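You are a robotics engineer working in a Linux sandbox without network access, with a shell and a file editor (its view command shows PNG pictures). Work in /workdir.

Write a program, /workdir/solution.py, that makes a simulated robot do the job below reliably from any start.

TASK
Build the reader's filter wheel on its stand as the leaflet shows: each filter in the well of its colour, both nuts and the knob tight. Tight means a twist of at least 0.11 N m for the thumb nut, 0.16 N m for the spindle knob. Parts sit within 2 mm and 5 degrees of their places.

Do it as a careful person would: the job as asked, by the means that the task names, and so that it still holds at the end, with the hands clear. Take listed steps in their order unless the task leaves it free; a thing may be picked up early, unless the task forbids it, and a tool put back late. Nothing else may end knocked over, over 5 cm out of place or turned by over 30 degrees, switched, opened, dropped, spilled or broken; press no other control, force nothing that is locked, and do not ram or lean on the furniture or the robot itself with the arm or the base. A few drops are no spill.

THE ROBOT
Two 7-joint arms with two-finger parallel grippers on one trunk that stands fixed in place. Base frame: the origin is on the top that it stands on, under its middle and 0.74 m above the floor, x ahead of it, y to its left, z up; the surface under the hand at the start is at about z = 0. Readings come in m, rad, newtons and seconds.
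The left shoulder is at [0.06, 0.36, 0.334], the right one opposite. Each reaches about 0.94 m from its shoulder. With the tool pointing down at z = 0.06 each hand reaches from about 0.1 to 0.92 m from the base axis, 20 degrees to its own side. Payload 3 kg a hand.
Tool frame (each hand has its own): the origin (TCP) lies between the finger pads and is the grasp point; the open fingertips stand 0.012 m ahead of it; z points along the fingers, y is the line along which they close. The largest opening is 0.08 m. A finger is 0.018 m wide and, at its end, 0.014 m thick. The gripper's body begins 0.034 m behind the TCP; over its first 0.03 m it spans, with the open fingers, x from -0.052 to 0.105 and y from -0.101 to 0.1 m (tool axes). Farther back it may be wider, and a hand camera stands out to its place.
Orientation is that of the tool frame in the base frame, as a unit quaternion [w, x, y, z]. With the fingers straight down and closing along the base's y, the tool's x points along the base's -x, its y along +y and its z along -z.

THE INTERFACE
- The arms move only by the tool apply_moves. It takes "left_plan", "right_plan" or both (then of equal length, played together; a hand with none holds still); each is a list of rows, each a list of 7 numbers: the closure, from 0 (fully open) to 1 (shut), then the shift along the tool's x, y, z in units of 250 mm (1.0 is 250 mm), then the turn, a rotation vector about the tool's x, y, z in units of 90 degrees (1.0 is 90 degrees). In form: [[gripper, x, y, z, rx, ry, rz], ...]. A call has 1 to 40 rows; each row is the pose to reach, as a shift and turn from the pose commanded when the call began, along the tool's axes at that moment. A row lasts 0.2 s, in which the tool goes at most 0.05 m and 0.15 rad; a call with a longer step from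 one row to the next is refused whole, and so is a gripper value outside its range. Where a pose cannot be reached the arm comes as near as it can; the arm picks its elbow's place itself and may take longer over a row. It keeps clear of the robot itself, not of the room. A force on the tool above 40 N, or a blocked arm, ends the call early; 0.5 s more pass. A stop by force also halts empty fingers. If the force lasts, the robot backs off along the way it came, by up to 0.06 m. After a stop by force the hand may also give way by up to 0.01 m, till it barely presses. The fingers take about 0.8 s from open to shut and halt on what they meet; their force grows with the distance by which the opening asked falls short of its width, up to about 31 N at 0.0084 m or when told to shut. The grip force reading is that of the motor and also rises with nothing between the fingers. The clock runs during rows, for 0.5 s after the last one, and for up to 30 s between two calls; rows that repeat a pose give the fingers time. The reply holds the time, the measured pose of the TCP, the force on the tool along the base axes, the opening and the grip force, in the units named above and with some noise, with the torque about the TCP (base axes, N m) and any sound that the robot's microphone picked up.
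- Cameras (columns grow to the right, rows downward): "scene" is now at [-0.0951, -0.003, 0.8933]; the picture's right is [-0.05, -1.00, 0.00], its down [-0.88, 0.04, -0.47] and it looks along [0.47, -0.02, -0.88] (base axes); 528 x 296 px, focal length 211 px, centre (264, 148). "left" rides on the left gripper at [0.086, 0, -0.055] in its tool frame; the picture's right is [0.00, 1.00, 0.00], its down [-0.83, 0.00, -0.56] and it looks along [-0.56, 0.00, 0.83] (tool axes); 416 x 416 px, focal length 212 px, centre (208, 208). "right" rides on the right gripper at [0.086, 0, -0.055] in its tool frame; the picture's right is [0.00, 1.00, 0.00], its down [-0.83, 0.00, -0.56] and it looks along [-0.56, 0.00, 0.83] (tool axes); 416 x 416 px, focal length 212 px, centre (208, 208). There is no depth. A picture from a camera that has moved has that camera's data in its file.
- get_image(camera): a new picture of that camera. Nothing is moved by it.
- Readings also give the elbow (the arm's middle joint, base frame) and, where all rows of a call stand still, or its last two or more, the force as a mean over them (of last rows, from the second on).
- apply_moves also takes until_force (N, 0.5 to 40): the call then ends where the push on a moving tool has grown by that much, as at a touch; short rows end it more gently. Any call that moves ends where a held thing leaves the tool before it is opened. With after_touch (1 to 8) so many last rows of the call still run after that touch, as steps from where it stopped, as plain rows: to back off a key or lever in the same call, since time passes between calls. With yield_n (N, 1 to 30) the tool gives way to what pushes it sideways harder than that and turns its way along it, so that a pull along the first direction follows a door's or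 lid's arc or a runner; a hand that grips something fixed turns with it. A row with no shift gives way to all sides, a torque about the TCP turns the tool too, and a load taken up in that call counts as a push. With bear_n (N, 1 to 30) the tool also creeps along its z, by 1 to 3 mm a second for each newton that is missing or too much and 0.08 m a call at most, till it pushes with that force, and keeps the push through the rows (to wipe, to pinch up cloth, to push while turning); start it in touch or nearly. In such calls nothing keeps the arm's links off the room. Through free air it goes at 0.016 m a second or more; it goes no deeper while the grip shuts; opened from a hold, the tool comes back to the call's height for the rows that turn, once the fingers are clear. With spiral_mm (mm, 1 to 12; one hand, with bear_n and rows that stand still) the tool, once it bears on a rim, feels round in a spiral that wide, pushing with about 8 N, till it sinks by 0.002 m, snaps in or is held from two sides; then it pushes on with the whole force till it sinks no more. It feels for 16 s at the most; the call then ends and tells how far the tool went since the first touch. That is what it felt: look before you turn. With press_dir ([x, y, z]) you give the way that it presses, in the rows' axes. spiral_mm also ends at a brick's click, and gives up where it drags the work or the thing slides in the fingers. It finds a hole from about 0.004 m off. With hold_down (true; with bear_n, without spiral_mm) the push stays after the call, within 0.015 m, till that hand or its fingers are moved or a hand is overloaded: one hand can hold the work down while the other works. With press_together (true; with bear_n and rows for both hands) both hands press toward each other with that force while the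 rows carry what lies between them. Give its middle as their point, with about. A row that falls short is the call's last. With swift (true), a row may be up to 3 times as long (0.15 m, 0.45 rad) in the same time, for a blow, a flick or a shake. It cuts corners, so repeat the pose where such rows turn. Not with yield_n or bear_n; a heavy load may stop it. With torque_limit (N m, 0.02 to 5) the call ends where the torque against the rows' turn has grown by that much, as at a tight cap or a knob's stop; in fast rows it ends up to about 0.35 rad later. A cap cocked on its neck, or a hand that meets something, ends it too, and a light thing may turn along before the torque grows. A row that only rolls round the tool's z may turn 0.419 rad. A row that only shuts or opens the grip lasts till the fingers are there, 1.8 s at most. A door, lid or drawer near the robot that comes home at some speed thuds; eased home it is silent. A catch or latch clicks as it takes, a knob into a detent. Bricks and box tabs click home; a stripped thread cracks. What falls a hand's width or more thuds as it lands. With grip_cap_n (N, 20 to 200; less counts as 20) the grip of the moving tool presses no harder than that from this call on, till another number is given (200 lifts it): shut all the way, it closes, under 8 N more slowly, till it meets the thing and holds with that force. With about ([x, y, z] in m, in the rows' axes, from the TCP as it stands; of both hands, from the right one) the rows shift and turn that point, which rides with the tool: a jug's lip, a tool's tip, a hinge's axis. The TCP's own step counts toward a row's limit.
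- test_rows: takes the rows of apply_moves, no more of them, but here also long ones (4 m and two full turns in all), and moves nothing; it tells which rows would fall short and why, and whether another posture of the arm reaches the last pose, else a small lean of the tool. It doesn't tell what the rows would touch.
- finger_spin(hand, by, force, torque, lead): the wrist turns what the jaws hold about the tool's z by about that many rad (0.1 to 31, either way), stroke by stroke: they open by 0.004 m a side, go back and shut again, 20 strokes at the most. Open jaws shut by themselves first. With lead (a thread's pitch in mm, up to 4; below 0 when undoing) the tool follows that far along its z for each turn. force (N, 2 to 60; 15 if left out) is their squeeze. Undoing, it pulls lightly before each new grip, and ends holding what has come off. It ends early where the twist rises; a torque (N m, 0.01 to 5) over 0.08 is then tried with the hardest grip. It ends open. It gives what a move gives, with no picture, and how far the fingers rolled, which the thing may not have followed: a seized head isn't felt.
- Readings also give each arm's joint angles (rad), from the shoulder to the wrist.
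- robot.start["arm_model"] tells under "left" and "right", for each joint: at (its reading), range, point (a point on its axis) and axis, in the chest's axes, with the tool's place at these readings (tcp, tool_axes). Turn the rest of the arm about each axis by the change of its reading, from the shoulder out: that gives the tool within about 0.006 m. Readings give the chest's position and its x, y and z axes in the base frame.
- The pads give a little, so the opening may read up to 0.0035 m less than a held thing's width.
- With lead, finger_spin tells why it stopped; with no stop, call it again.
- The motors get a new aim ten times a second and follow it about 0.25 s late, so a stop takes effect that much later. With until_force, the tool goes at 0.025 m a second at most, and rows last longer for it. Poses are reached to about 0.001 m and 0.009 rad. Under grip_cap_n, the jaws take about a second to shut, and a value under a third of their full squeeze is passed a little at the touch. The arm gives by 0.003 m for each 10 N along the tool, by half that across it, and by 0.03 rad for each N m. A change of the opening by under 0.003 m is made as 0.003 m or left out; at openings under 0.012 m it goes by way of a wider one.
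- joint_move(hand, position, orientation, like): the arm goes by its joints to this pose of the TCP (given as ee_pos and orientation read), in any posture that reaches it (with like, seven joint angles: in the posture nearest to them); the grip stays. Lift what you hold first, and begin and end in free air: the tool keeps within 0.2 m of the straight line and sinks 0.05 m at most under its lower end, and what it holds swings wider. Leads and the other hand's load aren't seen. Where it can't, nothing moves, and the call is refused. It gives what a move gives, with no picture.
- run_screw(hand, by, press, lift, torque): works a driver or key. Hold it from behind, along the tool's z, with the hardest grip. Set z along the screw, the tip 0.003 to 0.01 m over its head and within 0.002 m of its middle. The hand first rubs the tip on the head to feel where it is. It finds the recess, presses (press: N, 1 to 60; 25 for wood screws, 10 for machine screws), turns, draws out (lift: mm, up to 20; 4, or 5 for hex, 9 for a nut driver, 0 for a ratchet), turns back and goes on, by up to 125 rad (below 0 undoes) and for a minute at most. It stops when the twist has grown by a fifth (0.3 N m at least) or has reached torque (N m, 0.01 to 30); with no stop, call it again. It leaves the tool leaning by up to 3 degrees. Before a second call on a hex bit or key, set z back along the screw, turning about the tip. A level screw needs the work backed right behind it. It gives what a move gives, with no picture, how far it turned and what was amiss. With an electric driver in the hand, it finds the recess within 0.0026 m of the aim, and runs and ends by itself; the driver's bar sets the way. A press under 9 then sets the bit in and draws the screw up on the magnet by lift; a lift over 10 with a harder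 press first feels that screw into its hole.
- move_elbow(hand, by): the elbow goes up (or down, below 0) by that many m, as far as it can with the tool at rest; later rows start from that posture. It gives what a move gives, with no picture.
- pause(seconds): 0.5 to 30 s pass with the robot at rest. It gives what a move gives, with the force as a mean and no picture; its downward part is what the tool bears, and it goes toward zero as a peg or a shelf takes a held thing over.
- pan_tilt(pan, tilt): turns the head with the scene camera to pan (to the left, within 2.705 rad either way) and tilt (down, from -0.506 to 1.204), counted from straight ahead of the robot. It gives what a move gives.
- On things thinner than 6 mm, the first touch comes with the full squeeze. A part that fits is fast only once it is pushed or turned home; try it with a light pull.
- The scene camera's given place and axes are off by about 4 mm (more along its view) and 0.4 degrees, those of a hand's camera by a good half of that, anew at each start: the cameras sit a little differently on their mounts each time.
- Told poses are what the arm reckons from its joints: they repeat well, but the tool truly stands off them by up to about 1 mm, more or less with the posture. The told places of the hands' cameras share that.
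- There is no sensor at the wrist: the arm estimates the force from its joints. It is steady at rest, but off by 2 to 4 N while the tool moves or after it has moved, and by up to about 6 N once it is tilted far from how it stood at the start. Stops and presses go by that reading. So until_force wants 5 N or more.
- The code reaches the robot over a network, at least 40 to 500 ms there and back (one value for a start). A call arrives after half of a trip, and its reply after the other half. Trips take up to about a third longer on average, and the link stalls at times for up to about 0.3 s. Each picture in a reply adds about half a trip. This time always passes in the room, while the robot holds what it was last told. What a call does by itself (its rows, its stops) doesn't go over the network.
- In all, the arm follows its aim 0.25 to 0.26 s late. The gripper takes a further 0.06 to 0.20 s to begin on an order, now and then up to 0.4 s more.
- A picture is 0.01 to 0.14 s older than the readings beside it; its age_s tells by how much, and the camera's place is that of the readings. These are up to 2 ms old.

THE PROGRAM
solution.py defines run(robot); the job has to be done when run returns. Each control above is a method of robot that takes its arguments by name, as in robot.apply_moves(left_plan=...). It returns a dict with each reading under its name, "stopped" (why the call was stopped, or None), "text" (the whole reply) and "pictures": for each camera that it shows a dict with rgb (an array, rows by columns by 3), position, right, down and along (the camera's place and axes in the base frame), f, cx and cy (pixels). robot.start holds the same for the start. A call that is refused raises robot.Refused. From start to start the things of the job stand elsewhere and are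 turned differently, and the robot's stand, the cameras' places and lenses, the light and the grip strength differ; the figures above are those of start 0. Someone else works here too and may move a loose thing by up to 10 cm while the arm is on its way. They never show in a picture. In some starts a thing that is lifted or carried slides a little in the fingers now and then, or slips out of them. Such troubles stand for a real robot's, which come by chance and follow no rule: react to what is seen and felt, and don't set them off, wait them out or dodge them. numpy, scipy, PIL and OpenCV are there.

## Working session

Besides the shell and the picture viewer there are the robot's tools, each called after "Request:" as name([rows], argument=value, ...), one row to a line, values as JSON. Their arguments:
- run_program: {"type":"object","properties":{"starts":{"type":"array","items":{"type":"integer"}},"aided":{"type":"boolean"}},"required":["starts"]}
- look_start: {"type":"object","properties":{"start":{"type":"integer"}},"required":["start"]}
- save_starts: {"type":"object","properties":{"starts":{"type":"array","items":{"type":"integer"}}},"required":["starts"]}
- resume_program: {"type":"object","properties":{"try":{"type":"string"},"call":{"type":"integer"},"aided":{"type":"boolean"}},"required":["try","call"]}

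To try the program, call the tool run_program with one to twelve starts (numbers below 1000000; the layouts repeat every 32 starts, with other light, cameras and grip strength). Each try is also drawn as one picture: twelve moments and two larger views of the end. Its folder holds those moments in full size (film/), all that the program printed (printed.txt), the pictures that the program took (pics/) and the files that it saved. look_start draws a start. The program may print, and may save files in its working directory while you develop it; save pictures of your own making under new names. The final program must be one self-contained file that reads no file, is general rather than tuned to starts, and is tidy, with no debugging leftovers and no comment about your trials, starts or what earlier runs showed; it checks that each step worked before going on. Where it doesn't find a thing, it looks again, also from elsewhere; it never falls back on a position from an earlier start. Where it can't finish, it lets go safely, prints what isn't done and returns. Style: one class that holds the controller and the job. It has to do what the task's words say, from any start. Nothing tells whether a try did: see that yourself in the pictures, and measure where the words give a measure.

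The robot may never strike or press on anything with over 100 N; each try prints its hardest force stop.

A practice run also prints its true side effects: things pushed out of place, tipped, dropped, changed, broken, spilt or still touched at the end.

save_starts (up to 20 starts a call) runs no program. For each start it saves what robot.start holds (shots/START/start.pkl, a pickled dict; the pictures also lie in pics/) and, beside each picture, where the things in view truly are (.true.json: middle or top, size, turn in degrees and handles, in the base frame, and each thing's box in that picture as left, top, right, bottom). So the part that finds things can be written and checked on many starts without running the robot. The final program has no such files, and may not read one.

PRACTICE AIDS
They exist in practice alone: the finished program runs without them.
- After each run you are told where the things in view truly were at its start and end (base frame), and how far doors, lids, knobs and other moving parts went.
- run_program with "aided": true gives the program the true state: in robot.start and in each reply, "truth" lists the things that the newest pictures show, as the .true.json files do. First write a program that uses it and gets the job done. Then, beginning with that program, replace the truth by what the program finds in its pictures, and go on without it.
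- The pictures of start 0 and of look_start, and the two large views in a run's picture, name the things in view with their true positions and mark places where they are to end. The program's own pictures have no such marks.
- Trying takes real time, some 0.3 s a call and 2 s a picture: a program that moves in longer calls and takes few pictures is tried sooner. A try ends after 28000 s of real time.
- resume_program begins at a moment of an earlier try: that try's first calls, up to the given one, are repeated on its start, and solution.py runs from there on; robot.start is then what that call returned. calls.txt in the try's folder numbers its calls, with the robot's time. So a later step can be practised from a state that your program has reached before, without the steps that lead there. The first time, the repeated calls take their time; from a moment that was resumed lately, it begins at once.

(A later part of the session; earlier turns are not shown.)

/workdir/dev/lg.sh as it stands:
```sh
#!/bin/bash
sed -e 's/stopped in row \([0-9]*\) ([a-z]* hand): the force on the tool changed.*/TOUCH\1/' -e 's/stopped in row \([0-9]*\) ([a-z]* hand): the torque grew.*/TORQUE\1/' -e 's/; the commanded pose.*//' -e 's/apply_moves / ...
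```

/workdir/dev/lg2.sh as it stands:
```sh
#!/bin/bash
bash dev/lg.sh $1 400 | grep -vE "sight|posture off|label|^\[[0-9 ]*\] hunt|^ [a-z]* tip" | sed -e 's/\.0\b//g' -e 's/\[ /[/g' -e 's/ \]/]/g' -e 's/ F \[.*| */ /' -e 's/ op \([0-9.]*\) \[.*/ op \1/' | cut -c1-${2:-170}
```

Request:
run_program(starts=[16,17,18,19,32,41,42,47], aided=true)

```text
start 16: the program ran to its end; ended at 686 s after 383 calls; force stops 0; side effects: none; picture: runs/026_start16/film.png
truly, at the start (base frame, m): filter wheel middle [0.137, 0.159, 0.017], turned -102.0 degrees; optical filter middle [0.518, -0.344, 0.007], turned -43.0 degrees; optical filter middle [0.404, -0.339, 0.007], turned 95.0 degrees; optical filter middle [0.472, -0.035, 0.007], turned 65.0 degrees; optical filter middle [0.46, 0.022, 0.007], turned -122.0 degrees; optical filter middle [0.558, -0.279, 0.007], turned 162.0 degrees; retaining plate middle [0.496, 0.466, 0.008], turned 119.0 degrees; drive pulley middle [0.473, -0.136, 0.007], turned -59.0 degrees; thumb nut middle [0.398, -0.275, 0.007], turned 168.0 degrees; spindle knob middle [0.521, -0.217, 0.01], turned -140.0 degrees; leaflet middle [0.626, 0.063, 0.133], turned -88.0 degrees; filter holder middle [0.292, -0.191, 0.004], turned -90.0 degrees
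truly, at the end (base frame, m): filter wheel middle [0.33, 0.045, 0.045], turned -90.0 degrees; optical filter middle [0.283, 0.065, 0.038], turned 56.0 degrees; optical filter middle [0.311, 0.093, 0.038], turned 9.0 degrees; optical filter middle [0.351, 0.092, 0.038], turned 118.0 degrees; optical filter middle [0.379, 0.064, 0.038], turned 72.0 degrees; optical filter middle [0.378, 0.024, 0.038], turned 140.0 degrees; optical filter middle [0.35, -0.003, 0.038], turned -78.0 degrees; optical filter middle [0.31, -0.003, 0.038], turned -152.0 degrees; optical filter middle [0.282, 0.026, 0.038], turned -130.0 degrees; retaining plate middle [0.33, 0.045, 0.053], turned 89.0 degrees; drive pulley middle [0.33, 0.045, 0.069], turned -15.0 degrees; thumb nut middle [0.331, 0.108, 0.055], turned 77.0 degrees; thumb nut middle [0.33, -0.018, 0.055], turned -148.0 degrees; spindle knob middle [0.33, 0.045, 0.086], turned -95.0 degrees; filter holder middle [0.292, -0.191, 0.004], turned -90.0 degrees
5] == spindle knob
[347 580]   reach right [ 520.32 -217.27   17.  ] yaw 0.52 lean 0.00 tip 0 True w 32 op 46 [ 0.28  0.17  0.02  2.46 -0.01  0.51 -0.22]
[348 580]     sight knob 0 white 0.05/147 [ 520.38 -217.45] yaw -0.0 score 0.65 tcp [ 519.8 -217.3  129.9]
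[350 582]     sight knob 0 white 0.03/87 [ 520.41 -217.49] yaw -0.0 score 0.58 tcp [ 521.2 -217.5   40.8]
[351 584]      apply_moves {'until_force': 15} [ 519.4 -217.4   17.2] F [-0.4, 0.9, 0.9] T 0.05 w 0.046  |  
[352 584]     sight knob 0 white 0.03/169 [ 520.66 -217.11] yaw -0.0 score 0.52 tcp [ 519.4 -217.4   17.2]
[358 590]     grasp [-1.21  0.   17.2 ] w 30.5 [ 0.26  0.46 -0.  ] [-0.  0.  0.] 0.62 [ 0.72  0.52 -0.26] [-0.42  0.49  0.  ] 0.63
[358 590]     assembly [-0.47  0.12 -0.56]
[359 591]     insert [330.26  43.42  99.7 ] now [-0.3   0.03 -8.9  -1.3  -3.67 -8.3 ]
[360 592]      apply_moves {'until_force': 15} [329.5  43.5  99.6] F [-3.2, 1.3, 0.7] T -0.06 w 0.0305  |  
[361 594]      apply_moves {'torque_limit': 0.4} [329.2  45.8  99.4] F [-2.9, 8.8, 0.5] T 0.12 w 0.0305  |  
[363 603]      apply_moves {'torque_limit': 0.4} [330.2  44.6  97.9] F [4.2, 0.2, 0.3] T -0.14 w 0.031  |  
[365 610]      apply_moves {'torque_limit': 0.4} [330.   45.1  97.2] F [0.0, 0.5, -1.0] T -0.04 w 0.031  |  
[367 618]      apply_moves {'torque_limit': 0.4} [329.7  44.9  96.5] F [-0.2, 1.5, -0.8] T -0.17 w 0.031  |  
[369 625]      apply_moves {'torque_limit': 0.4} [330.5  44.6  95.4] F [4.3, 1.3, -0.5] T -0.04 w 0.031  |  
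[371 633]      apply_moves {'torque_limit': 0.4} [329.9  45.1  94.9] F [-4.9, 0.3, 0.5] T -0.08 w 0.0307  |  
[373 640]      apply_moves {'torque_limit': 0.4} [330.2  45.1  94.2] F [-1.0, 0.3, -0.4] T 0.12 w 0.0305  |  
[375 648]      apply_moves {'torque_limit': 0.4} [330.   45.2  93.7] F [-0.6, 1.3, -0.5] T 0.13 w 0.0305  |  
[377 654]      apply_moves {'torque_limit': 0.4} [330.   44.7  93.4] F [0.0, -0.5, -1.0] T -0.21 w 0.0305  |  
[378 669]      finger_spin {'hand': 'right', 'by': 8, 'force': 30, 'lead': 1.0, 'torque': 0.20800000000000002} [330.   45.   92.6] F [-0.6, 2.8, 0.4] T -0.04 w 0.0475 1.518 | the twist at the wrist rose to the torque asked for 
[379 682]      finger_spin {'hand': 'right', 'by': 8, 'force': 30, 'lead': 0.01, 'torque': 0.20800000000000002} [330.   45.   92.6] F [-1.4, -2.2, -1.9] T 0.05 w 0.0475 0.035 | the twist at the wrist rose to the torque asked for 
[382 684]     assembly [-0.38  0.07 -0.44]
[382 684]     seat [0. 0. 0.] 0.53
The filter wheel is built.

start 17: the program ran to its end; ended at 835 s after 403 calls; force stops 0; side effects: none; picture: runs/026_start17/film.png
truly, at the start (base frame, m): filter wheel middle [0.405, 0.135, 0.017], turned -17.0 degrees; optical filter middle [0.458, -0.05, 0.007], turned -106.0 degrees; optical filter middle [0.488, -0.235, 0.007], turned 51.0 degrees; optical filter middle [0.425, -0.269, 0.007], turned 150.0 degrees; optical filter middle [0.205, -0.268, 0.007], turned 124.0 degrees; optical filter middle [0.486, -0.183, 0.007], turned 28.0 degrees; retaining plate middle [0.338, 0.367, 0.008], turned -152.0 degrees; drive pulley middle [0.581, -0.401, 0.007], turned -19.0 degrees; thumb nut middle [0.506, -0.023, 0.007], turned 21.0 degrees; spindle knob middle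 [0.46, -0.329, 0.01], turned -39.0 degrees; leaflet middle [0.634, -0.055, 0.133], turned -90.0 degrees; filter holder middle [0.305, -0.28, 0.004], turned -90.0 degrees
truly, at the end (base frame, m): filter wheel middle [0.33, -0.055, 0.045], turned -90.0 degrees; optical filter middle [0.282, -0.035, 0.038], turned -99.0 degrees; optical filter middle [0.31, -0.007, 0.038], turned 125.0 degrees; optical filter middle [0.35, -0.007, 0.038], turned 118.0 degrees; optical filter middle [0.378, -0.035, 0.038], turned 157.0 degrees; optical filter middle [0.378, -0.075, 0.038], turned -45.0 degrees; optical filter middle [0.35, -0.103, 0.038], turned 117.0 degrees; optical filter middle [0.311, -0.103, 0.038], turned -40.0 degrees; optical filter middle [0.282, -0.075, 0.038], turned -107.0 degrees; retaining plate middle [0.33, -0.055, 0.053], turned 90.0 degrees; drive pulley middle [0.33, -0.055, 0.069], turned 116.0 degrees; thumb nut middle [0.33, -0.118, 0.055], turned 41.0 degrees; thumb nut middle [0.33, 0.008, 0.055], turned 35.0 degrees; spindle knob middle [0.33, -0.055, 0.086], turned 85.0 degrees; filter holder middle [0.305, -0.28, 0.004], turned -90.0 degrees
  
[366 718]     assembly [-0.3  -0.03  0.08]
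[366 718]     seat [-0.  -0.  -0.5] 0.63
[366 718] == spindle knob
[368 721]   reach right [ 460.41 -329.     17.  ] yaw 1.31 lean 0.00 tip 0 True w 32 op 46 [ 0.34 -0.01 -0.26  2.72 -0.01  0.43 -1.23]
[369 721]     sight knob 0 white 0.04/-153 [ 460.59 -329.13] yaw -0.0 score 0.82 tcp [ 460.5 -329.4  129.9]
[371 725]     sight knob 0 white 0.01/130 [ 460.48 -328.94] yaw -0.0 score 0.78 tcp [ 460.7 -328.4   41.3]
[372 727]      apply_moves {'until_force': 15} [ 460.5 -328.8   17.2] F [-1.7, -0.8, -1.3] T -0.01 w 0.0476  |  
[373 727]     sight knob 0 white 0.07/-157 [ 460.21 -329.16] yaw -0.0 score 0.69 tcp [ 460.5 -328.8   17.2]
[379 735]     grasp [ 0.51  0.   17.2 ] w 31.0 [-1.12  0.16  0.  ] [ 0. -0. -0.] 0.67 [-0.9   0.34 -0.4 ] [-0.41 -0.94 -0.  ] 0.75
[379 735]     assembly [-0.18  0.09  0.05]
[380 737]     insert [330.75 -54.37  99.69] now [ 0.32  0.37 -8.91  4.6  -2.69  1.75]
[381 738]      apply_moves {'until_force': 15} [330.1 -54.7  99.1] F [-1.8, -0.6, -0.1] T -0.03 w 0.031  |  
[382 742]      apply_moves {'torque_limit': 0.4} [330.1 -54.5  98.4] F [-3.8, -1.6, -1.6] T -0.07 w 0.0308  |  
[384 750]      apply_moves {'torque_limit': 0.4} [330.2 -54.8  97. ] F [-0.1, -0.5, -2.9] T -0.09 w 0.0312  |  
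[386 758]      apply_moves {'torque_limit': 0.4} [330.2 -54.7  96.2] F [0.1, 0.5, -1.9] T -0.14 w 0.0306  |  
[388 767]      apply_moves {'torque_limit': 0.4} [329.7 -54.4  95.5] F [1.2, 0.6, 0.0] T 0.04 w 0.0312  |  
[390 775]      apply_moves {'torque_limit': 0.4} [330.  -54.6  94.9] F [0.4, 1.8, -2.3] T -0.12 w 0.031  |  
[392 785]      apply_moves {'torque_limit': 0.4} [330.3 -54.6  93.8] F [1.9, -0.3, -0.4] T -0.09 w 0.0306  |  
[394 794]      apply_moves {'torque_limit': 0.4} [330.  -54.6  93.7] F [-0.3, -0.2, -0.5] T -0.08 w 0.0312  |  
[396 801]      apply_moves {'torque_limit': 0.4} [330.  -54.2  93. ] F [0.9, 1.2, -0.8] T -0.08 w 0.0312  |  
[397 816]      finger_spin {'hand': 'right', 'by': 8, 'force': 30, 'lead': 1.0, 'torque': 0.20800000000000002} [330.  -54.6  92.2] F [0.0, -0.1, -1.6] T -0.11 w 0.0486 1.553 | the twist at the wrist rose to the torque asked for 
[398 829]      finger_spin {'hand': 'right', 'by': 8, 'force': 30, 'lead': 0.01, 'torque': 0.20800000000000002} [330.1 -54.6  92. ] F [1.1, 0.7, -2.4] T -0.05 w 0.0476 0.017 | the twist at the wrist rose to the torque asked for 
[401 831]     assembly [-0.34  0.08  0.36]
[401 831]     seat [0. 0. 0.] 0.74
The filter wheel is built.

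start 18: the program ran to its end; ended at 923 s after 462 calls; force stops 0; side effects: none; picture: runs/026_start18/film.png
truly, at the start (base frame, m): filter wheel middle [0.434, 0.12, 0.017], turned -86.0 degrees; optical filter middle [0.226, 0.051, 0.007], turned -59.0 degrees; optical filter middle [0.505, -0.464, 0.007], turned 172.0 degrees; optical filter middle [0.442, -0.136, 0.007], turned 125.0 degrees; optical filter middle [0.443, -0.245, 0.007], turned 18.0 degrees; optical filter middle [0.464, -0.022, 0.007], turned 79.0 degrees; optical filter middle [0.47, -0.413, 0.007], turned -140.0 degrees; optical filter middle [0.616, -0.287, 0.007], turned -98.0 degrees; retaining plate middle [0.364, 0.321, 0.008], turned -99.0 degrees; drive pulley middle [0.351, -0.438, 0.007], turned 61.0 degrees; spindle knob middle [0.475, -0.19, 0.01], turned -109.0 degrees; leaflet middle [0.629, -0.015, 0.133], turned -89.0 degrees; filter holder middle [0.305, -0.28, 0.004], turned -90.0 degrees
truly, at the end (base frame, m): filter wheel middle [0.33, -0.055, 0.045], turned -90.0 degrees; optical filter middle [0.282, -0.035, 0.038], turned -38.0 degrees; optical filter middle [0.31, -0.007, 0.038], turned -121.0 degrees; optical filter middle [0.35, -0.007, 0.038], turned 132.0 degrees; optical filter middle [0.378, -0.035, 0.038], turned 25.0 degrees; optical filter middle [0.378, -0.075, 0.038], turned 79.0 degrees; optical filter middle [0.35, -0.103, 0.038], turned 105.0 degrees; optical filter middle [0.311, -0.103, 0.038], turned -89.0 degrees; optical filter middle [0.283, -0.075, 0.038], turned -135.0 degrees; retaining plate middle [0.33, -0.055, 0.053], turned -90.0 degrees; drive pulley middle [0.33, -0.055, 0.069], turned 136.0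 degrees; thumb nut middle [0.33, -0.118, 0.055], turned -17.0 degrees; thumb nut middle [0.33, 0.008, 0.055], turned -162.0 degrees; spindle knob middle [0.33, -0.055, 0.086], turned -53.0 degrees; filter holder middle [0.305, -0.28, 0.004], turned -90.0 degrees
 0.3] T 0.24 w 0.0418  |  
[426 797]     assembly [-0.28 -0.06  0.04]
[426 797]     seat [0. 0. 0.] 0.64
[426 797] == spindle knob
[428 800]   reach right [ 475.42 -189.55   17.  ] yaw 0.52 lean 0.00 tip 0 True w 32 op 46 [ 0.38  0.09  0.01  2.57 -0.    0.47 -0.13]
[429 800]     sight knob 0 white 0.03/-165 [ 475.59 -189.37] yaw 0.0 score 0.72 tcp [ 475.4 -189.7  130.1]
[431 803]     sight knob 0 white 0.05/-164 [ 475.68 -189.43] yaw 0.0 score 0.73 tcp [ 475.5 -189.1   41.5]
[432 806]      apply_moves {'until_force': 15} [ 475.9 -189.3   16.2] F [-1.4, -1.6, 1.4] T 0.15 w 0.0478  |  
[433 806]     sight knob 0 white 0.04/178 [ 476.02 -189.37] yaw -0.0 score 0.59 tcp [ 475.9 -189.3   16.2]
[439 813]     grasp [-0.07  0.   16.2 ] w 30.4 [ 0.88  0.41 -0.  ] [-0.  0.  0.] 0.7 [0.71 0.4  0.2 ] [ 0.05  0.35 -0.  ] 0.69
[439 813]     assembly [-0.37 -0.17  0.28]
[440 814]     insert [330.93 -53.76  98.7 ] now [ 0.09  0.21 -8.4  -1.22  1.58 -2.06]
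[441 816]      apply_moves {'until_force': 15} [330.1 -54.   98.6] F [-5.8, -2.2, 3.0] T 0.23 w 0.0304  |  
[442 818]      apply_moves {'torque_limit': 0.4} [330.5 -55.2  98.2] F [-4.1, -4.8, 1.9] T 0.08 w 0.0304  |  
[444 827]      apply_moves {'torque_limit': 0.4} [330.  -54.9  97.3] F [-1.0, -2.7, 0.8] T 0.07 w 0.031  |  
[446 836]      apply_moves {'torque_limit': 0.4} [329.6 -54.6  95.8] F [-2.7, -0.2, 1.4] T 0.11 w 0.0304  |  
[448 844]      apply_moves {'torque_limit': 0.4} [329.8 -54.7  95.2] F [-3.7, -1.8, 0.7] T 0.29 w 0.031  |  
[450 853]      apply_moves {'torque_limit': 0.4} [330.4 -55.3  94.6] F [4.1, -0.7, 0.5] T 0.16 w 0.031  |  
[452 861]      apply_moves {'torque_limit': 0.4} [330.  -54.5  94. ] F [-0.7, -1.7, 1.0] T -0.04 w 0.0304  |  
[454 872]      apply_moves {'torque_limit': 0.4} [329.9 -54.9  92.8] F [-2.2, -3.3, 2.0] T 0.12 w 0.031  |  
[456 880]      apply_moves {'torque_limit': 0.4} [329.9 -54.6  92.1] F [-1.0, 0.7, 0.8] T 0.14 w 0.0313  |  
[457 904]      finger_spin {'hand': 'right', 'by': 8, 'force': 30, 'lead': 1.0, 'torque': 0.20800000000000002} [329.9 -54.9  91.3] F [0.4, -2.3, 0.5] T 0.16 w 0.0481 1.658 | the twist at the wrist rose to the torque asked for 
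[458 917]      finger_spin {'hand': 'right', 'by': 8, 'force': 30, 'lead': 0.01, 'torque': 0.20800000000000002} [329.8 -54.7  91.2] F [0.2, -2.0, 1.0] T 0.29 w 0.0487 0.017 | the twist at the wrist rose to the torque asked for 
[461 920]     assembly [-0.18 -0.12  0.05]
[461 920]     seat [0.  0.  0.5] 0.65
The filter wheel is built.

start 19: the program ran to its end; ended at 719 s after 376 calls; force stops 0; side effects: none; picture: runs/026_start19/film.png
truly, at the start (base frame, m): filter wheel middle [0.213, 0.203, 0.017], turned 110.0 degrees; optical filter middle [0.468, -0.091, 0.007], turned 44.0 degrees; optical filter middle [0.168, -0.278, 0.007], turned 28.0 degrees; optical filter middle [0.409, -0.071, 0.007], turned 11.0 degrees; optical filter middle [0.203, 0.008, 0.007], turned 111.0 degrees; optical filter middle [0.46, -0.316, 0.007], turned 68.0 degrees; optical filter middle [0.248, -0.33, 0.007], turned 28.0 degrees; optical filter middle [0.158, 0.059, 0.007], turned -95.0 degrees; optical filter middle [0.36, 0.236, 0.007], turned -123.0 degrees; retaining plate middle [0.4, 0.414, 0.008], turned -45.0 degrees; drive pulley middle [0.496, -0.158, 0.007], turned 171.0 degrees; thumb nut middle [0.455, 0.071, 0.007], turned -152.0 degrees; spindle knob middle [0.465, -0.006, 0.01], turned -37.0 degrees; leaflet middle [0.634, 0.045, 0.133], turned -90.0 degrees; filter holder middle [0.305, -0.18, 0.004], turned -90.0 degrees
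truly, at the end (base frame, m): filter wheel middle [0.33, 0.045, 0.045], turned -89.0 degrees; optical filter middle [0.282, 0.064, 0.038], turned 84.0 degrees; optical filter middle [0.309, 0.093, 0.038], turned 124.0 degrees; optical filter middle [0.349, 0.094, 0.038], turned 19.0 degrees; optical filter middle [0.378, 0.066, 0.038], turned 89.0 degrees; optical filter middle [0.379, 0.026, 0.038], turned 122.0 degrees; optical filter middle [0.351, -0.003, 0.038], turned 66.0 degrees; optical filter middle [0.311, -0.003, 0.038], turned -131.0 degrees; retaining plate middle [0.33, 0.045, 0.053], turned -89.0 degrees; drive pulley middle [0.33, 0.045, 0.069], turned 121.0 degrees; thumb nut middle [0.329, 0.108, 0.055], turned -158.0 degrees; thumb nut middle [0.331, -0.018, 0.055], turned -163.0 degrees; spindle knob middle [0.33, 0.045, 0.086], turned -12.0 degrees; filter holder middle [0.305, -0.18, 0.004], turned -90.0 degrees
7.2] F [-3.2, 0.6, 0.3] T -0.04 w 0.0409  |  
[340 610]     assembly [-0.27 -0.24  0.78]
[340 610]     seat [0. 0. 0.] 0.77
[340 610] == spindle knob
[342 612]   reach left [462.95  -5.91  17.  ] yaw 0.26 lean -0.00 tip 0 True w 32 op 46 [ 0.73  0.31  0.01  2.24 -0.    0.59  1.  ]
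[343 612]     sight knob 0 white 0.05/-154 [462.95  -5.6 ] yaw -0.0 score 0.59 tcp [463.2  -5.8 130. ]
[345 614]     sight knob 0 white 0.04/-176 [463.03  -6.29] yaw -0.0 score 0.52 tcp [463.   -5.9  40.6]
[346 616]      apply_moves {'until_force': 15} [462.9  -5.8  17. ] F [0.2, 0.8, -0.4] T -0.03 w 0.0447  |  
[347 616]     sight knob 0 white 0.06/-158 [463.46  -5.71] yaw -0.0 score 0.48 tcp [462.9  -5.8  17. ]
[353 622]     grasp [-0.57  0.   17.  ] w 31.0 [0.4  0.62 0.  ] [ 0. -0.  0.] 0.56 [-0.02  0.53  0.19] [ 0.55 -0.94 -0.01] 0.58
[353 622]     assembly [-0.13  0.24  0.99]
[354 623]     insert [328.53  44.61  99.5 ] now [ 0.14  0.41 -9.   -3.38 -2.72  1.29]
[355 625]      apply_moves {'until_force': 15} [328.7  44.5  99.6] F [-1.6, 2.1, 3.7] T -0.15 w 0.031  |  
[356 628]      apply_moves {'torque_limit': 0.4} [329.5  44.2  98.8] F [1.9, 0.9, 3.5] T -0.24 w 0.0307  |  
[358 636]      apply_moves {'torque_limit': 0.4} [329.4  44.6  97. ] F [3.9, 1.1, -0.4] T -0.16 w 0.0313  |  
[360 644]      apply_moves {'torque_limit': 0.4} [328.9  45.2  96.4] F [0.1, 3.7, 0.8] T -0.16 w 0.0307  |  
[362 653]      apply_moves {'torque_limit': 0.4} [329.2  44.9  95.5] F [-0.7, -2.2, 0.6] T -0.28 w 0.0304  |  
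[364 662]      apply_moves {'torque_limit': 0.4} [329.1  45.2  94.7] F [0.1, 0.4, -0.1] T -0.08 w 0.031  |  
[366 670]      apply_moves {'torque_limit': 0.4} [329.2  44.8  93.9] F [0.5, 0.9, 0.3] T -0.17 w 0.0313  |  
[368 678]      apply_moves {'torque_limit': 0.4} [329.3  45.2  93.1] F [0.5, 4.3, 0.2] T -0.31 w 0.031  |  
[370 685]      apply_moves {'torque_limit': 0.4} [329.2  44.3  92.9] F [0.4, -3.8, 0.0] T -0.17 w 0.0313  |  
[371 700]      finger_spin {'hand': 'left', 'by': 8, 'force': 30, 'lead': 0.01, 'torque': 0.20800000000000002} [329.3  45.2  92.1] F [-0.2, 0.2, 0.2] T -0.16 w 0.0487 1.553 | the twist at the wrist rose to the torque asked for 
[372 713]      finger_spin {'hand': 'left', 'by': 8, 'force': 30, 'lead': 0.01, 'torque': 0.20800000000000002} [329.6  45.3  91.9] F [-0.3, -0.4, 0.2] T -0.16 w 0.0476 0.035 | the twist at the wrist rose to the torque asked for 
[375 715]     assembly [-0.11 -0.55  0.97]
[375 715]     seat [0. 0. 0.] 0.53
The filter wheel is built.

start 32: the program ran to its end; ended at 850 s after 390 calls; force stops 0; side effects: none; picture: runs/026_start32/film.png
truly, at the start (base frame, m): filter wheel middle [0.262, 0.15, 0.017], turned 157.0 degrees; optical filter middle [0.422, -0.269, 0.007], turned -132.0 degrees; optical filter middle [0.198, -0.247, 0.007], turned 71.0 degrees; optical filter middle [0.453, -0.189, 0.007], turned 47.0 degrees; optical filter middle [0.244, -0.454, 0.007], turned -144.0 degrees; optical filter middle [0.429, -0.36, 0.007], turned 171.0 degrees; optical filter middle [0.199, -0.339, 0.007], turned 50.0 degrees; optical filter middle [0.461, -0.093, 0.007], turned -24.0 degrees; retaining plate middle [0.535, 0.355, 0.008], turned 68.0 degrees; drive pulley middle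 [0.548, -0.372, 0.007], turned -92.0 degrees; thumb nut middle [0.424, 0.087, 0.007], turned -12.0 degrees; thumb nut middle [0.469, -0.003, 0.007], turned -77.0 degrees; spindle knob middle [0.414, -0.476, 0.01], turned -120.0 degrees; leaflet middle [0.617, -0.042, 0.133], turned -88.0 degrees; filter holder middle [0.305, -0.28, 0.004], turned -90.0 degrees
truly, at the end (base frame, m): filter wheel middle [0.33, -0.055, 0.045], turned -91.0 degrees; optical filter middle [0.282, -0.035, 0.038], turned 157.0 degrees; optical filter middle [0.311, -0.007, 0.038], turned -81.0 degrees; optical filter middle [0.351, -0.008, 0.038], turned 138.0 degrees; optical filter middle [0.378, -0.036, 0.038], turned 98.0 degrees; optical filter middle [0.377, -0.076, 0.038], turned 115.0 degrees; optical filter middle [0.349, -0.103, 0.038], turned -167.0 degrees; optical filter middle [0.309, -0.103, 0.038], turned 118.0 degrees; optical filter middle [0.282, -0.074, 0.038], turned 27.0 degrees; retaining plate middle [0.33, -0.055, 0.053], turned -91.0 degrees; drive pulley middle [0.33, -0.055, 0.069], turned -108.0 degrees; thumb nut middle [0.331, 0.008, 0.055], turned -13.0 degrees; thumb nut middle [0.329, -0.118, 0.055], turned -78.0 degrees; spindle knob middle [0.33, -0.055, 0.086], turned -28.0 degrees; filter holder middle [0.305, -0.28, 0.004], turned -90.0 degrees
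 tcp [ 413.4 -476.1  129.8]
[357 728]     sight knob 0 white 0.05/-174 [ 413.67 -476.96] yaw 0.0 score 0.78 tcp [ 414.  -476.9   41.4]
[358 730]      apply_moves {'until_force': 15} [ 414.1 -477.1   16.5] F [1.8, -0.4, 0.0] T 0.02 w 0.0476  |  
[359 730]     sight knob 0 white 0.05/-170 [ 413.72 -477.21] yaw 0.0 score 0.62 tcp [ 414.1 -477.1   16.5]
[362 738]    posture off [-0.68 -0.    0.68  0.   -0.01 -0.    0.01]
[365 740]     grasp [-0.06  0.   16.5 ] w 30.4 [-0.25  0.11 -0.  ] [-0. -0.  0.] 0.62 [ 0.19  0.16 -0.55] [-0.16 -0.93 -0.  ] 0.65
[365 740]     assembly [-0.15  0.2  -1.16]
[366 742]     insert [329.7  -55.38  99.  ] now [ 0.09  0.17 -8.9   1.55 -2.7  -5.93]
[367 744]      apply_moves {'until_force': 15} [330.3 -55.2  99.2] F [2.4, 0.0, -0.4] T 0.0 w 0.0304  | stopped in row 4 (right hand): the force on the tool changed by as much as was asked; the commanded pose now lies on the row's line, as far along as the tool got 
[368 746]      apply_moves {'torque_limit': 0.4} [330.3 -55.3  99.1] F [2.3, 0.3, 0.5] T 0.06 w 0.0304  |  
[370 755]      apply_moves {'torque_limit': 0.4} [330.6 -55.6  98.1] F [4.3, 1.0, -0.6] T -0.24 w 0.0308  |  
[372 764]      apply_moves {'torque_limit': 0.4} [330.5 -55.5  97.3] F [1.7, -0.2, 0.4] T -0.08 w 0.0304  |  
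[374 773]      apply_moves {'torque_limit': 0.4} [329.7 -54.9  96.2] F [-2.8, 0.3, 0.1] T -0.12 w 0.0308  |  
[376 782]      apply_moves {'torque_limit': 0.4} [330.4 -55.5  95.7] F [1.2, 0.3, -0.1] T 0.04 w 0.0308  |  
[378 792]      apply_moves {'torque_limit': 0.4} [330.2 -55.3  95. ] F [-2.8, -1.2, 0.9] T -0.09 w 0.0304  |  
[380 801]      apply_moves {'torque_limit': 0.4} [330.  -55.   94.1] F [-1.0, -0.2, -0.2] T -0.1 w 0.0308  |  
[382 810]      apply_moves {'torque_limit': 0.4} [330.1 -55.2  93.1] F [2.3, 1.0, 1.0] T -0.01 w 0.0308  |  
[384 815]      apply_moves {'torque_limit': 0.4} [330.3 -55.5  93. ] F [-1.1, 0.9, -0.1] T -0.19 w 0.0308  |  
[385 830]      finger_spin {'hand': 'right', 'by': 8, 'force': 30, 'lead': 1.0, 'torque': 0.20800000000000002} [330.2 -54.8  92.2] F [2.2, 0.4, -0.8] T -0.13 w 0.0484 1.501 | the twist at the wrist rose to the torque asked for 
[386 844]      finger_spin {'hand': 'right', 'by': 8, 'force': 30, 'lead': 0.01, 'torque': 0.20800000000000002} [330.2 -54.9  92. ] F [0.9, -0.5, -0.7] T -0.28 w 0.0484 0.017 | the twist at the wrist rose to the torque asked for 
[389 846]     assembly [-0.04  0.22 -0.92]
[389 846]     seat [0. 0. 0.] 0.71
The filter wheel is built.

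start 41: the program ran to its end; ended at 756 s after 433 calls; force stops 0; side effects: none; picture: runs/026_start41/film.png
truly, at the start (base frame, m): filter wheel middle [0.225, 0.262, 0.017], turned 170.0 degrees; optical filter middle [0.198, 0.016, 0.007], turned -106.0 degrees; optical filter middle [0.428, -0.394, 0.007], turned -104.0 degrees; optical filter middle [0.48, 0.009, 0.007], turned -52.0 degrees; optical filter middle [0.192, -0.104, 0.007], turned 124.0 degrees; optical filter middle [0.398, -0.484, 0.007], turned 64.0 degrees; optical filter middle [0.174, -0.178, 0.007], turned 131.0 degrees; optical filter middle [0.135, -0.254, 0.007], turned -87.0 degrees; retaining plate middle [0.437, 0.32, 0.008], turned 173.0 degrees; drive pulley middle [0.453, -0.08, 0.007], turned -170.0 degrees; thumb nut middle [0.471, -0.208, 0.007], turned 55.0 degrees; spindle knob middle [0.494, -0.286, 0.01], turned 86.0 degrees; leaflet middle [0.634, -0.055, 0.133], turned -90.0 degrees; filter holder middle [0.305, -0.28, 0.004], turned -90.0 degrees
truly, at the end (base frame, m): filter wheel middle [0.33, -0.055, 0.045], turned -90.0 degrees; optical filter middle [0.282, -0.035, 0.038], turned -130.0 degrees; optical filter middle [0.311, -0.007, 0.038], turned 7.0 degrees; optical filter middle [0.35, -0.007, 0.038], turned 125.0 degrees; optical filter middle [0.379, -0.036, 0.038], turned -45.0 degrees; optical filter middle [0.378, -0.076, 0.038], turned 101.0 degrees; optical filter middle [0.35, -0.103, 0.038], turned 116.0 degrees; optical filter middle [0.31, -0.103, 0.038], turned -162.0 degrees; optical filter middle [0.282, -0.074, 0.038], turned -35.0 degrees; retaining plate middle [0.33, -0.055, 0.053], turned 89.0 degrees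; drive pulley middle [0.33, -0.055, 0.069], turned -106.0 degrees; thumb nut middle [0.331, 0.008, 0.055], turned 72.0 degrees; thumb nut middle [0.33, -0.118, 0.055], turned 116.0 degrees; spindle knob middle [0.33, -0.055, 0.086], turned 42.0 degrees; filter holder middle [0.305, -0.28, 0.004], turned -90.0 degrees
   reach right [ 494.77 -285.87   17.  ] yaw 0.00 lean 0.00 tip 0 True w 32 op 46 [ 0.12  0.08  0.05  2.6  -0.02  0.47  0.19]
[398 644]     sight knob 0 white 0.07/-153 [ 494.47 -285.86] yaw 0.0 score 0.60 tcp [ 494.4 -285.6  129.7]
[400 646]     sight knob 0 white 0.06/-171 [ 494.5  -285.71] yaw -0.0 score 0.59 tcp [ 494.5 -285.7   41.2]
[401 648]      apply_moves {'until_force': 15} [ 495.1 -285.7   17.6] F [-0.2, -1.3, -0.3] T 0.01 w 0.0459  |  
[402 648]     sight knob 0 white 0.04/-158 [ 494.36 -285.87] yaw -0.0 score 0.50 tcp [ 495.1 -285.7   17.6]
[408 654]     grasp [ 0.7  0.  17.6] w 30.599999999999998 [-1.86  0.13 -0.01] [ 0. -0.  0.] 0.61 [-0.35  0.34 -1.3 ] [-0.3  -0.19 -0.01] 0.7
[408 654]     assembly [-0.15  0.15 -0.48]
[409 655]     insert [329.57 -54.15 100.1 ] now [-0.27  0.52 -8.2   2.22 -0.84  1.58]
[410 656]      apply_moves {'until_force': 15} [330.3 -54.2 100.4] F [4.3, -1.4, 0.4] T -0.08 w 0.0306  |  
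[411 658]      apply_moves {'torque_limit': 0.4} [330.5 -54.1  99.4] F [5.2, -0.5, -2.6] T -0.26 w 0.0306  |  
[413 666]      apply_moves {'torque_limit': 0.4} [330.9 -54.5  98.7] F [3.2, 0.4, -0.3] T 0.06 w 0.0312  |  
[415 674]      apply_moves {'torque_limit': 0.4} [330.9 -54.5  98.6] F [-1.2, -1.6, 1.6] T -0.05 w 0.0309  |  
[417 683]      apply_moves {'torque_limit': 0.4} [330.6 -54.4  97.2] F [-1.5, -1.1, -1.4] T -0.17 w 0.0303  |  
[419 692]      apply_moves {'torque_limit': 0.4} [330.7 -54.5  96.9] F [1.3, -0.3, 0.2] T -0.08 w 0.0306  |  
[421 701]      apply_moves {'torque_limit': 0.4} [330.6 -54.3  95.8] F [0.5, -1.1, 0.2] T -0.05 w 0.0312  |  
[423 709]      apply_moves {'torque_limit': 0.4} [331.  -54.5  94.6] F [1.8, -0.4, 0.9] T -0.11 w 0.0309  |  
[425 718]      apply_moves {'torque_limit': 0.4} [331.2 -54.7  94.1] F [2.9, -1.7, -1.0] T 0.03 w 0.0303  |  
[427 724]      apply_moves {'torque_limit': 0.4} [331.  -53.9  93.8] F [0.3, 4.9, -1.5] T -0.02 w 0.0312  |  
[428 740]      finger_spin {'hand': 'right', 'by': 8, 'force': 30, 'lead': 0.01, 'torque': 0.20800000000000002} [331.  -54.5  92.9] F [1.2, -1.1, -0.1] T -0.11 w 0.048 1.972 | the twist at the wrist rose to the torque asked for 
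[429 752]      finger_spin {'hand': 'right', 'by': 8, 'force': 30, 'lead': 0.01, 'torque': 0.20800000000000002} [330.9 -54.7  93.1] F [0.5, -1.2, -0.6] T 0.07 w 0.048 0.035 | the twist at the wrist rose to the torque asked for 
[432 754]     assembly [-0.23  0.03 -0.53]
[432 754]     seat [-0.  -0.  -0.5] 0.67
The filter wheel is built.

start 42: the program ran to its end; ended at 732 s after 400 calls; force stops 0; side effects: none; picture: runs/026_start42/film.png
truly, at the start (base frame, m): filter wheel middle [0.242, 0.275, 0.017], turned 133.0 degrees; optical filter middle [0.146, -0.273, 0.007], turned -155.0 degrees; optical filter middle [0.163, 0.079, 0.007], turned 94.0 degrees; optical filter middle [0.232, -0.045, 0.007], turned 131.0 degrees; optical filter middle [0.35, -0.363, 0.007], turned -106.0 degrees; optical filter middle [0.406, -0.143, 0.007], turned 32.0 degrees; optical filter middle [0.169, -0.021, 0.007], turned 54.0 degrees; optical filter middle [0.375, 0.169, 0.007], turned -152.0 degrees; optical filter middle [0.495, 0.118, 0.007], turned 163.0 degrees; retaining plate middle [0.498, 0.404, 0.008], turned -68.0 degrees; drive pulley middle [0.479, -0.03, 0.007], turned 16.0 degrees; spindle knob middle [0.13, -0.107, 0.01], turned -106.0 degrees; leaflet middle [0.634, 0.045, 0.133], turned -90.0 degrees; filter holder middle [0.305, -0.18, 0.004], turned -90.0 degrees
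truly, at the end (base frame, m): filter wheel middle [0.33, 0.045, 0.045], turned -91.0 degrees; optical filter middle [0.283, 0.065, 0.038], turned 72.0 degrees; optical filter middle [0.311, 0.093, 0.038], turned 55.0 degrees; optical filter middle [0.351, 0.092, 0.038], turned 108.0 degrees; optical filter middle [0.378, 0.064, 0.038], turned -54.0 degrees; optical filter middle [0.378, 0.024, 0.038], turned 85.0 degrees; optical filter middle [0.35, -0.003, 0.038], turned 15.0 degrees; optical filter middle [0.31, -0.003, 0.038], turned -146.0 degrees; retaining plate middle [0.33, 0.044, 0.053], turned 89.0 degrees; drive pulley middle [0.33, 0.045, 0.069], turned 16.0 degrees; thumb nut middle [0.329, -0.018, 0.055], turned 50.0 degrees; thumb nut middle [0.331, 0.108, 0.055], turned -116.0 degrees; spindle knob middle [0.33, 0.045, 0.086], turned -31.0 degrees; filter holder middle [0.305, -0.18, 0.004], turned -90.0 degrees
0.7, 3.3] T 0.1 w 0.042  |  
[362 618]     assembly [-0.55 -0.04 -0.85]
[362 618]     seat [0. 0. 0.] 0.69
[362 618] == spindle knob
[365 624]   reach left [ 129.89 -106.07   17.  ] yaw -1.57 lean -0.00 tip 0 True w 32 op 46 [ 0.09  0.56  1.27  2.43 -0.88  0.73  0.46]
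[366 624]     sight knob 0 white 0.02/-160 [ 130.26 -108.06] yaw -0.0 score 0.62 tcp [ 129.8 -106.4  130. ]
[368 627]     sight knob 0 white 0.04/-156 [ 130.68 -108.42] yaw 0.0 score 0.65 tcp [ 130.5 -108.4   41. ]
[369 628]      apply_moves {'until_force': 15} [ 130.1 -107.9   16.7] F [0.2, 0.6, 1.3] T -0.09 w 0.046  |  
[370 628]     sight knob 0 white 0.03/-159 [ 130.9  -108.97] yaw 0.0 score 0.47 tcp [ 130.1 -107.9   16.7]
[377 637]     grasp [-1.04  0.   16.7 ] w 30.5 [ 1.51 -0.66 -0.  ] [ 0.  0. -0.] 0.75 [ 1.69 -0.5  -0.37] [-0.36 -0.53  0.  ] 0.77
[377 637]     assembly [-0.5   0.19 -0.78]
[378 638]     insert [331.31  44.29  99.19] now [-0.28 -0.65 -8.41 -5.92 -2.    1.23]
[379 639]      apply_moves {'until_force': 15} [331.3  44.9  99.2] F [-0.6, 3.3, 3.4] T 0.07 w 0.0305  |  
[380 642]      apply_moves {'torque_limit': 0.4} [329.9  46.1  98.7] F [-6.6, 8.2, 8.9] T -0.15 w 0.0305  |  
[382 650]      apply_moves {'torque_limit': 0.4} [330.2  45.1  97.4] F [1.0, -1.0, 0.7] T -0.13 w 0.0312  |  
[384 658]      apply_moves {'torque_limit': 0.4} [330.1  45.3  96.6] F [2.0, -0.5, 0.9] T -0.11 w 0.031  |  
[386 666]      apply_moves {'torque_limit': 0.4} [329.9  45.5  95.7] F [1.3, -1.9, -0.2] T -0.03 w 0.0307  |  
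[388 675]      apply_moves {'torque_limit': 0.4} [330.2  45.3  94.4] F [0.2, -0.4, 0.3] T 0.0 w 0.031  |  
[390 683]      apply_moves {'torque_limit': 0.4} [330.1  45.6  94.7] F [1.0, 0.3, 5.7] T -0.03 w 0.0312  |  
[392 691]      apply_moves {'torque_limit': 0.4} [329.9  45.7  93.5] F [0.2, 1.1, 1.1] T -0.16 w 0.031  |  
[394 698]      apply_moves {'torque_limit': 0.4} [330.1  44.9  92.8] F [0.7, -3.0, 0.2] T -0.04 w 0.0307  |  
[395 714]      finger_spin {'hand': 'left', 'by': 8, 'force': 30, 'lead': 1.0, 'torque': 0.20800000000000002} [330.5  45.2  92.7] F [0.0, -0.2, 0.6] T -0.11 w 0.0475 1.536 | the twist at the wrist rose to the torque asked for 
[396 726]      finger_spin {'hand': 'left', 'by': 8, 'force': 30, 'lead': 1.0, 'torque': 0.20800000000000002} [331.   45.4  92.6] F [1.2, 0.6, -0.6] T -0.04 w 0.0475 0.017 | the twist at the wrist rose to the torque asked for 
[399 728]     assembly [-0.01  0.45 -0.76]
[399 728]     seat [0. 0. 0.] 0.63
The filter wheel is built.

start 47: the program ran to its end; ended at 873 s after 503 calls; force stops 0; side effects: none; picture: runs/026_start47/film.png
truly, at the start (base frame, m): filter wheel middle [0.264, 0.213, 0.017], turned 42.0 degrees; optical filter middle [0.334, -0.484, 0.007], turned 95.0 degrees; optical filter middle [0.5, -0.31, 0.007], turned 127.0 degrees; optical filter middle [0.196, -0.274, 0.007], turned 143.0 degrees; optical filter middle [0.182, -0.108, 0.007], turned 26.0 degrees; optical filter middle [0.485, -0.079, 0.007], turned -135.0 degrees; optical filter middle [0.454, -0.001, 0.007], turned -93.0 degrees; optical filter middle [0.362, -0.41, 0.007], turned 21.0 degrees; optical filter middle [0.45, -0.174, 0.007], turned 167.0 degrees; retaining plate middle [0.622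, 0.299, 0.008], turned -155.0 degrees; drive pulley middle [0.127, -0.196, 0.007], turned -177.0 degrees; thumb nut middle [0.396, -0.514, 0.007], turned -29.0 degrees; thumb nut middle [0.443, -0.283, 0.007], turned -12.0 degrees; spindle knob middle [0.467, -0.229, 0.01], turned -7.0 degrees; leaflet middle [0.634, -0.055, 0.133], turned -90.0 degrees; filter holder middle [0.305, -0.28, 0.004], turned -90.0 degrees
truly, at the end (base frame, m): filter wheel middle [0.33, -0.055, 0.045], turned -90.0 degrees; optical filter middle [0.282, -0.035, 0.038], turned 42.0 degrees; optical filter middle [0.31, -0.007, 0.038], turned -27.0 degrees; optical filter middle [0.35, -0.007, 0.038], turned 61.0 degrees; optical filter middle [0.378, -0.035, 0.038], turned 50.0 degrees; optical filter middle [0.378, -0.075, 0.038], turned -87.0 degrees; optical filter middle [0.35, -0.103, 0.038], turned -111.0 degrees; optical filter middle [0.31, -0.103, 0.038], turned 152.0 degrees; optical filter middle [0.282, -0.074, 0.038], turned 114.0 degrees; retaining plate middle [0.33, -0.055, 0.053], turned 90.0 degrees; drive pulley middle [0.33, -0.055, 0.069], turned 100.0 degrees; thumb nut middle [0.33, -0.118, 0.055], turned 106.0 degrees; thumb nut middle [0.331, 0.008, 0.055], turned 5.0 degrees; spindle knob middle [0.33, -0.055, 0.086], turned 119.0 degrees; filter holder middle [0.305, -0.28, 0.004], turned -90.0 degrees
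[ 467.79 -228.62   17.  ] yaw 0.52 lean -0.00 tip 0 True w 32 op 46 [ 0.26  0.05  0.06  2.64 -0.01  0.46 -0.2 ]
[464 758]     sight knob 0 white 0.04/-152 [ 467.89 -228.6 ] yaw -0.0 score 0.72 tcp [ 467.8 -227.8  130.1]
[466 761]     sight knob 0 white 0.04/-178 [ 468.06 -228.35] yaw -0.0 score 0.71 tcp [ 467.9 -229.8   40.5]
[467 762]      apply_moves {'until_force': 15} [ 468.5 -227.8   17. ] F [0.5, 0.5, 1.6] T 0.12 w 0.0458  |  
[468 762]     sight knob 0 white 0.04/-161 [ 468.17 -228.6 ] yaw -0.0 score 0.63 tcp [ 468.5 -227.8   17. ]
[474 769]     grasp [ 0.71  0.   17.  ] w 30.8 [1.02 0.16 0.  ] [0. 0. 0.] 0.72 [0.43 0.1  0.42] [ 0.21 -0.26 -0.  ] 0.7
[474 769]     assembly [-0.16  0.04 -0.35]
[475 770]     insert [329.15 -53.31  99.5 ] now [ 0.58 -0.42 -8.01  3.85  2.12 -8.85]
[476 772]      apply_moves {'until_force': 15} [329.2 -53.6  99.7] F [-0.8, 1.4, 1.2] T 0.04 w 0.0308  | stopped in row 4 (right hand): the force on the tool changed by as much as was asked; the commanded pose now lies on the row's line, as far along as the tool got 
[477 774]      apply_moves {'torque_limit': 0.4} [331.2 -54.9  99.4] F [6.4, -3.9, -1.4] T -0.06 w 0.0307  |  
[479 783]      apply_moves {'torque_limit': 0.4} [330.5 -54.4  98.3] F [1.9, 1.1, -0.1] T -0.3 w 0.0307  |  
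[481 791]      apply_moves {'torque_limit': 0.4} [330.2 -54.3  97.5] F [2.4, 0.2, 0.6] T -0.08 w 0.031  |  
[483 799]      apply_moves {'torque_limit': 0.4} [330.1 -54.2  97. ] F [-2.6, -1.9, 3.1] T 0.06 w 0.0302  |  
[485 807]      apply_moves {'torque_limit': 0.4} [330.4 -54.2  96. ] F [4.9, 0.2, 1.3] T -0.21 w 0.0309  |  
[487 815]      apply_moves {'torque_limit': 0.4} [330.  -53.8  95.6] F [-5.4, 0.2, 0.8] T -0.33 w 0.0309  |  
[489 824]      apply_moves {'torque_limit': 0.4} [330.1 -54.   94.6] F [-1.5, -0.6, 1.4] T -0.01 w 0.0302  |  
[491 831]      apply_moves {'torque_limit': 0.4} [330.1 -54.3  93.8] F [3.5, 0.1, 2.3] T -0.12 w 0.0309  |  
[492 846]      finger_spin {'hand': 'right', 'by': 8, 'force': 30, 'lead': 1.0, 'torque': 0.20800000000000002} [330.1 -54.2  93.3] F [0.0, 1.3, 0.4] T -0.1 w 0.0474 1.117 | the twist at the wrist rose to the torque asked for 
[493 868]      finger_spin {'hand': 'right', 'by': 8, 'force': 30, 'lead': 1.0, 'torque': 0.20800000000000002} [330.5 -54.4  93.4] F [-2.1, 2.5, -0.6] T -0.08 w 0.0475 0.035 | the twist at the wrist rose to the torque asked for 
[496 870]     assembly [-0.05 -0.08 -0.28]
[496 870]     seat [0. 0. 0.] 0.65
The filter wheel is built.
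```

```bash
cd /workdir; for s in 16 17 18 19 32 41 42 47; do echo "=== $s"; bash dev/lg2.sh 026_start$s 190 | grep -E "DROPPED|trying again|->|Stopped|REFUSED|Making|sound|spiral|near the|knocked|test|overload|blocked" ; done
```

```text
=== 16
[165 214] {'bear_n': 8, 'spiral_mm': 3} [310.9 -3. 51.5] stopped in row 3 (right hand): it sank and bears again, or is held from two sides
[186 246] {'bear_n': 8, 'spiral_mm': 3} [348.1 -2.2 54.7] stopped in row 3 (left hand): it sank and bears again, or is held from two sides
[190 264] {'bear_n': 8, 'spiral_mm': 3} [349.8 -2.4 51.6] stopped in row 3 (left hand): it sank and bears again, or is held from two sides
thumb nut 2: it has to be taken again with an upright hand; trying again.
[303 460] {'bear_n': 8, 'spiral_mm': 3} [330.1 107.8 70.1] stopped in row 3 (left hand): it sank and bears again, or is held from two sides
=== 17
[56 122] {'bear_n': 8, 'spiral_mm': 3} [329.1 -54.9 57.2] stopped in row 3 (left hand): it sank and bears again, or is held from two sides
[95 179] {'bear_n': 8, 'spiral_mm': 3} [349.4 -5.7 51.] stopped in row 3 (right hand): it sank and bears again, or is held from two sides
violet filter: it has to be taken again with an upright hand; trying again.
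green filter: it has to be taken again with an upright hand; trying again.
[237 391] {'bear_n': 8, 'spiral_mm': 3} [378.9 -74.6 49.3] stopped in row 3 (right hand): it sank and bears again, or is held from two sides
retaining plate: it has to be taken again with an upright hand; trying again.
[265 435] REFUSED joint_move [1.12 0.78 0.2 1.46 -0.17 0.93 -2.56] [array([0.19, 0.15, 0.2]), array([0.23, 0.2 , 1.04, 2.34, 0.24, 0.63, -1.2])] it found no way there; nothing moved
=== 18
red filter: it has to be taken again with an upright hand; trying again.
[182 294] {'bear_n': 8, 'spiral_mm': 3} [311.6 -102.4 51.1] stopped in row 3 (right hand): it sank and bears again, or is held from two sides
[202 325] {'bear_n': 8, 'spiral_mm': 3} [351.6 -102.2 51.2] stopped in row 3 (right hand): it sank and bears again, or is held from two sides
green filter: it has to be taken again with an upright hand; trying again.
Making way: it slipped out of the fingers.
[238 388] -> filter tip0 green [303.4 -580.4 0.] yaw -0 slant 0 score 0.85 TRUE [('filter', [302, -581, 7], -78, 0)]
retaining plate: it has to be taken again with an upright hand; trying again.
thumb nut 2: it has to be taken again with an upright hand; trying again.
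drive pulley: it has to be taken again with an upright hand; trying again.
=== 19
blue filter: it is not where it was; trying again.
violet filter: it has to be taken again with an upright hand; trying again.
[133 220] {'bear_n': 8, 'spiral_mm': 3} [308.2 92.2 51.] stopped in row 3 (left hand): it sank and bears again, or is held from two sides
=== 32
orange filter: it has to be taken again with an upright hand; trying again.
[183 323] {'bear_n': 8, 'spiral_mm': 3} [310.7 -102.3 50.6] stopped in row 3 (left hand): it sank and bears again, or is held from two sides
green filter: it has to be taken again with an upright hand; trying again.
=== 41
blue filter: it has to be taken again with an upright hand; trying again.
red filter: it has to be taken again with an upright hand; trying again.
thumb nut 1: it has to be taken again with an upright hand; trying again.
drive pulley: it slipped out of the fingers; trying again.
[374 612] -> pulley tip0 white [452. -0.2 0.] yaw -0 slant 0 score 0.78 TRUE [('pulley', [451, 0, 7], 179, 0)]
[390 636] {'bear_n': 8, 'spiral_mm': 3} [330.3 -55.6 76.4] stopped in row 3 (left hand): it sank and bears again, or is held from two sides
=== 42
teal filter: it has to be taken again with an upright hand; trying again.
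white filter: it has to be taken again with an upright hand; trying again.
[161 247] {'bear_n': 8, 'spiral_mm': 3} [280.7 64. 49.3] stopped in row 3 (left hand): it sank and bears again, or is held from two sides
[181 276] {'bear_n': 8, 'spiral_mm': 3} [281.7 22.6 51.] stopped in row 3 (left hand): it sank and bears again, or is held from two sides
retaining plate: it is not where it was; trying again.
retaining plate: it is not where it was; trying again.
=== 47
[79 140] REFUSED joint_move [0.85 0.22 0.04 2.38 -0.02 0.54 -0.78] [array([0.2 , -0.28, 0.13]), array([0.82, 0.66, 0.6 , 1.8 , -0.49, 0.83, -1.48])] it found no way there; nothing moved
blue filter: it has to be taken again with an upright hand; trying again.
violet filter: it slipped out of the fingers; trying again.
[145 223] -> filter tip0 violet [490.5 -307.9 0.] yaw -0 slant 0 score 0.82 TRUE [('filter', [490, -308, 7], 124, 0)]
white filter: it has to be taken again with an upright hand; trying again.
[214 309] REFUSED joint_move [0.82 -0.12 0.1 2.85 0.01 0.41 -0.55] [array([0.36, -0.41, 0.13]), array([0.94, -0.82, -1.41, 2.91, -1.21, 0.88, -1.46])] it found no way there; nothing moved
[214 309] REFUSED joint_move [0.82 -0.12 0.1 2.85 0.01 0.41 -0.55] [array([0.36, -0.41, 0.13]), array([0.94, -0.82, -1.41, 2.91, -1.21, 0.88, -1.19])] it found no way there; nothing moved
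[214 309] REFUSED joint_move [0.82 -0.12 0.1 2.85 0.01 0.41 -0.55] [array([0.36, -0.41, 0.13]), array([0.94, -0.82, -1.41, 2.91, -1.21, 0.88, -1.72])] it found no way there; nothing moved
[214 309] REFUSED joint_move [0.82 -0.12 0.1 2.85 0.01 0.41 -0.55] [array([0.36, -0.41, 0.13]), array([0.94, -0.82, -1.41, 2.91, -1.21, 0.88, -0.93])] it found no way there; nothing moved
[214 309] REFUSED joint_move [0.82 -0.12 0.1 2.85 0.01 0.41 -0.55] [array([0.36, -0.41, 0.13]), array([0.94, -0.82, -1.41, 2.91, -1.21, 0.88, 1.16])] it found no way there; nothing moved
orange filter: it has to be taken again with an upright hand; trying again.
[245 354] {'bear_n': 8, 'spiral_mm': 3} [311. -103.8 51.1] stopped in row 3 (right hand): it sank and bears again, or is held from two sides
[265 380] {'bear_n': 8, 'spiral_mm': 3} [351.6 -103.1 50.1] stopped in row 3 (right hand): it sank and bears again, or is held from two sides
drive pulley: it has to be taken again with an upright hand; trying again.
drive pulley: it slipped out of the fingers; trying again.
[442 730] -> pulley tip0 white [145.8 -207.1 0.] yaw 0 slant 0 score 0.87 TRUE [('pulley', [145, -207, 7], 160, 0)]
```

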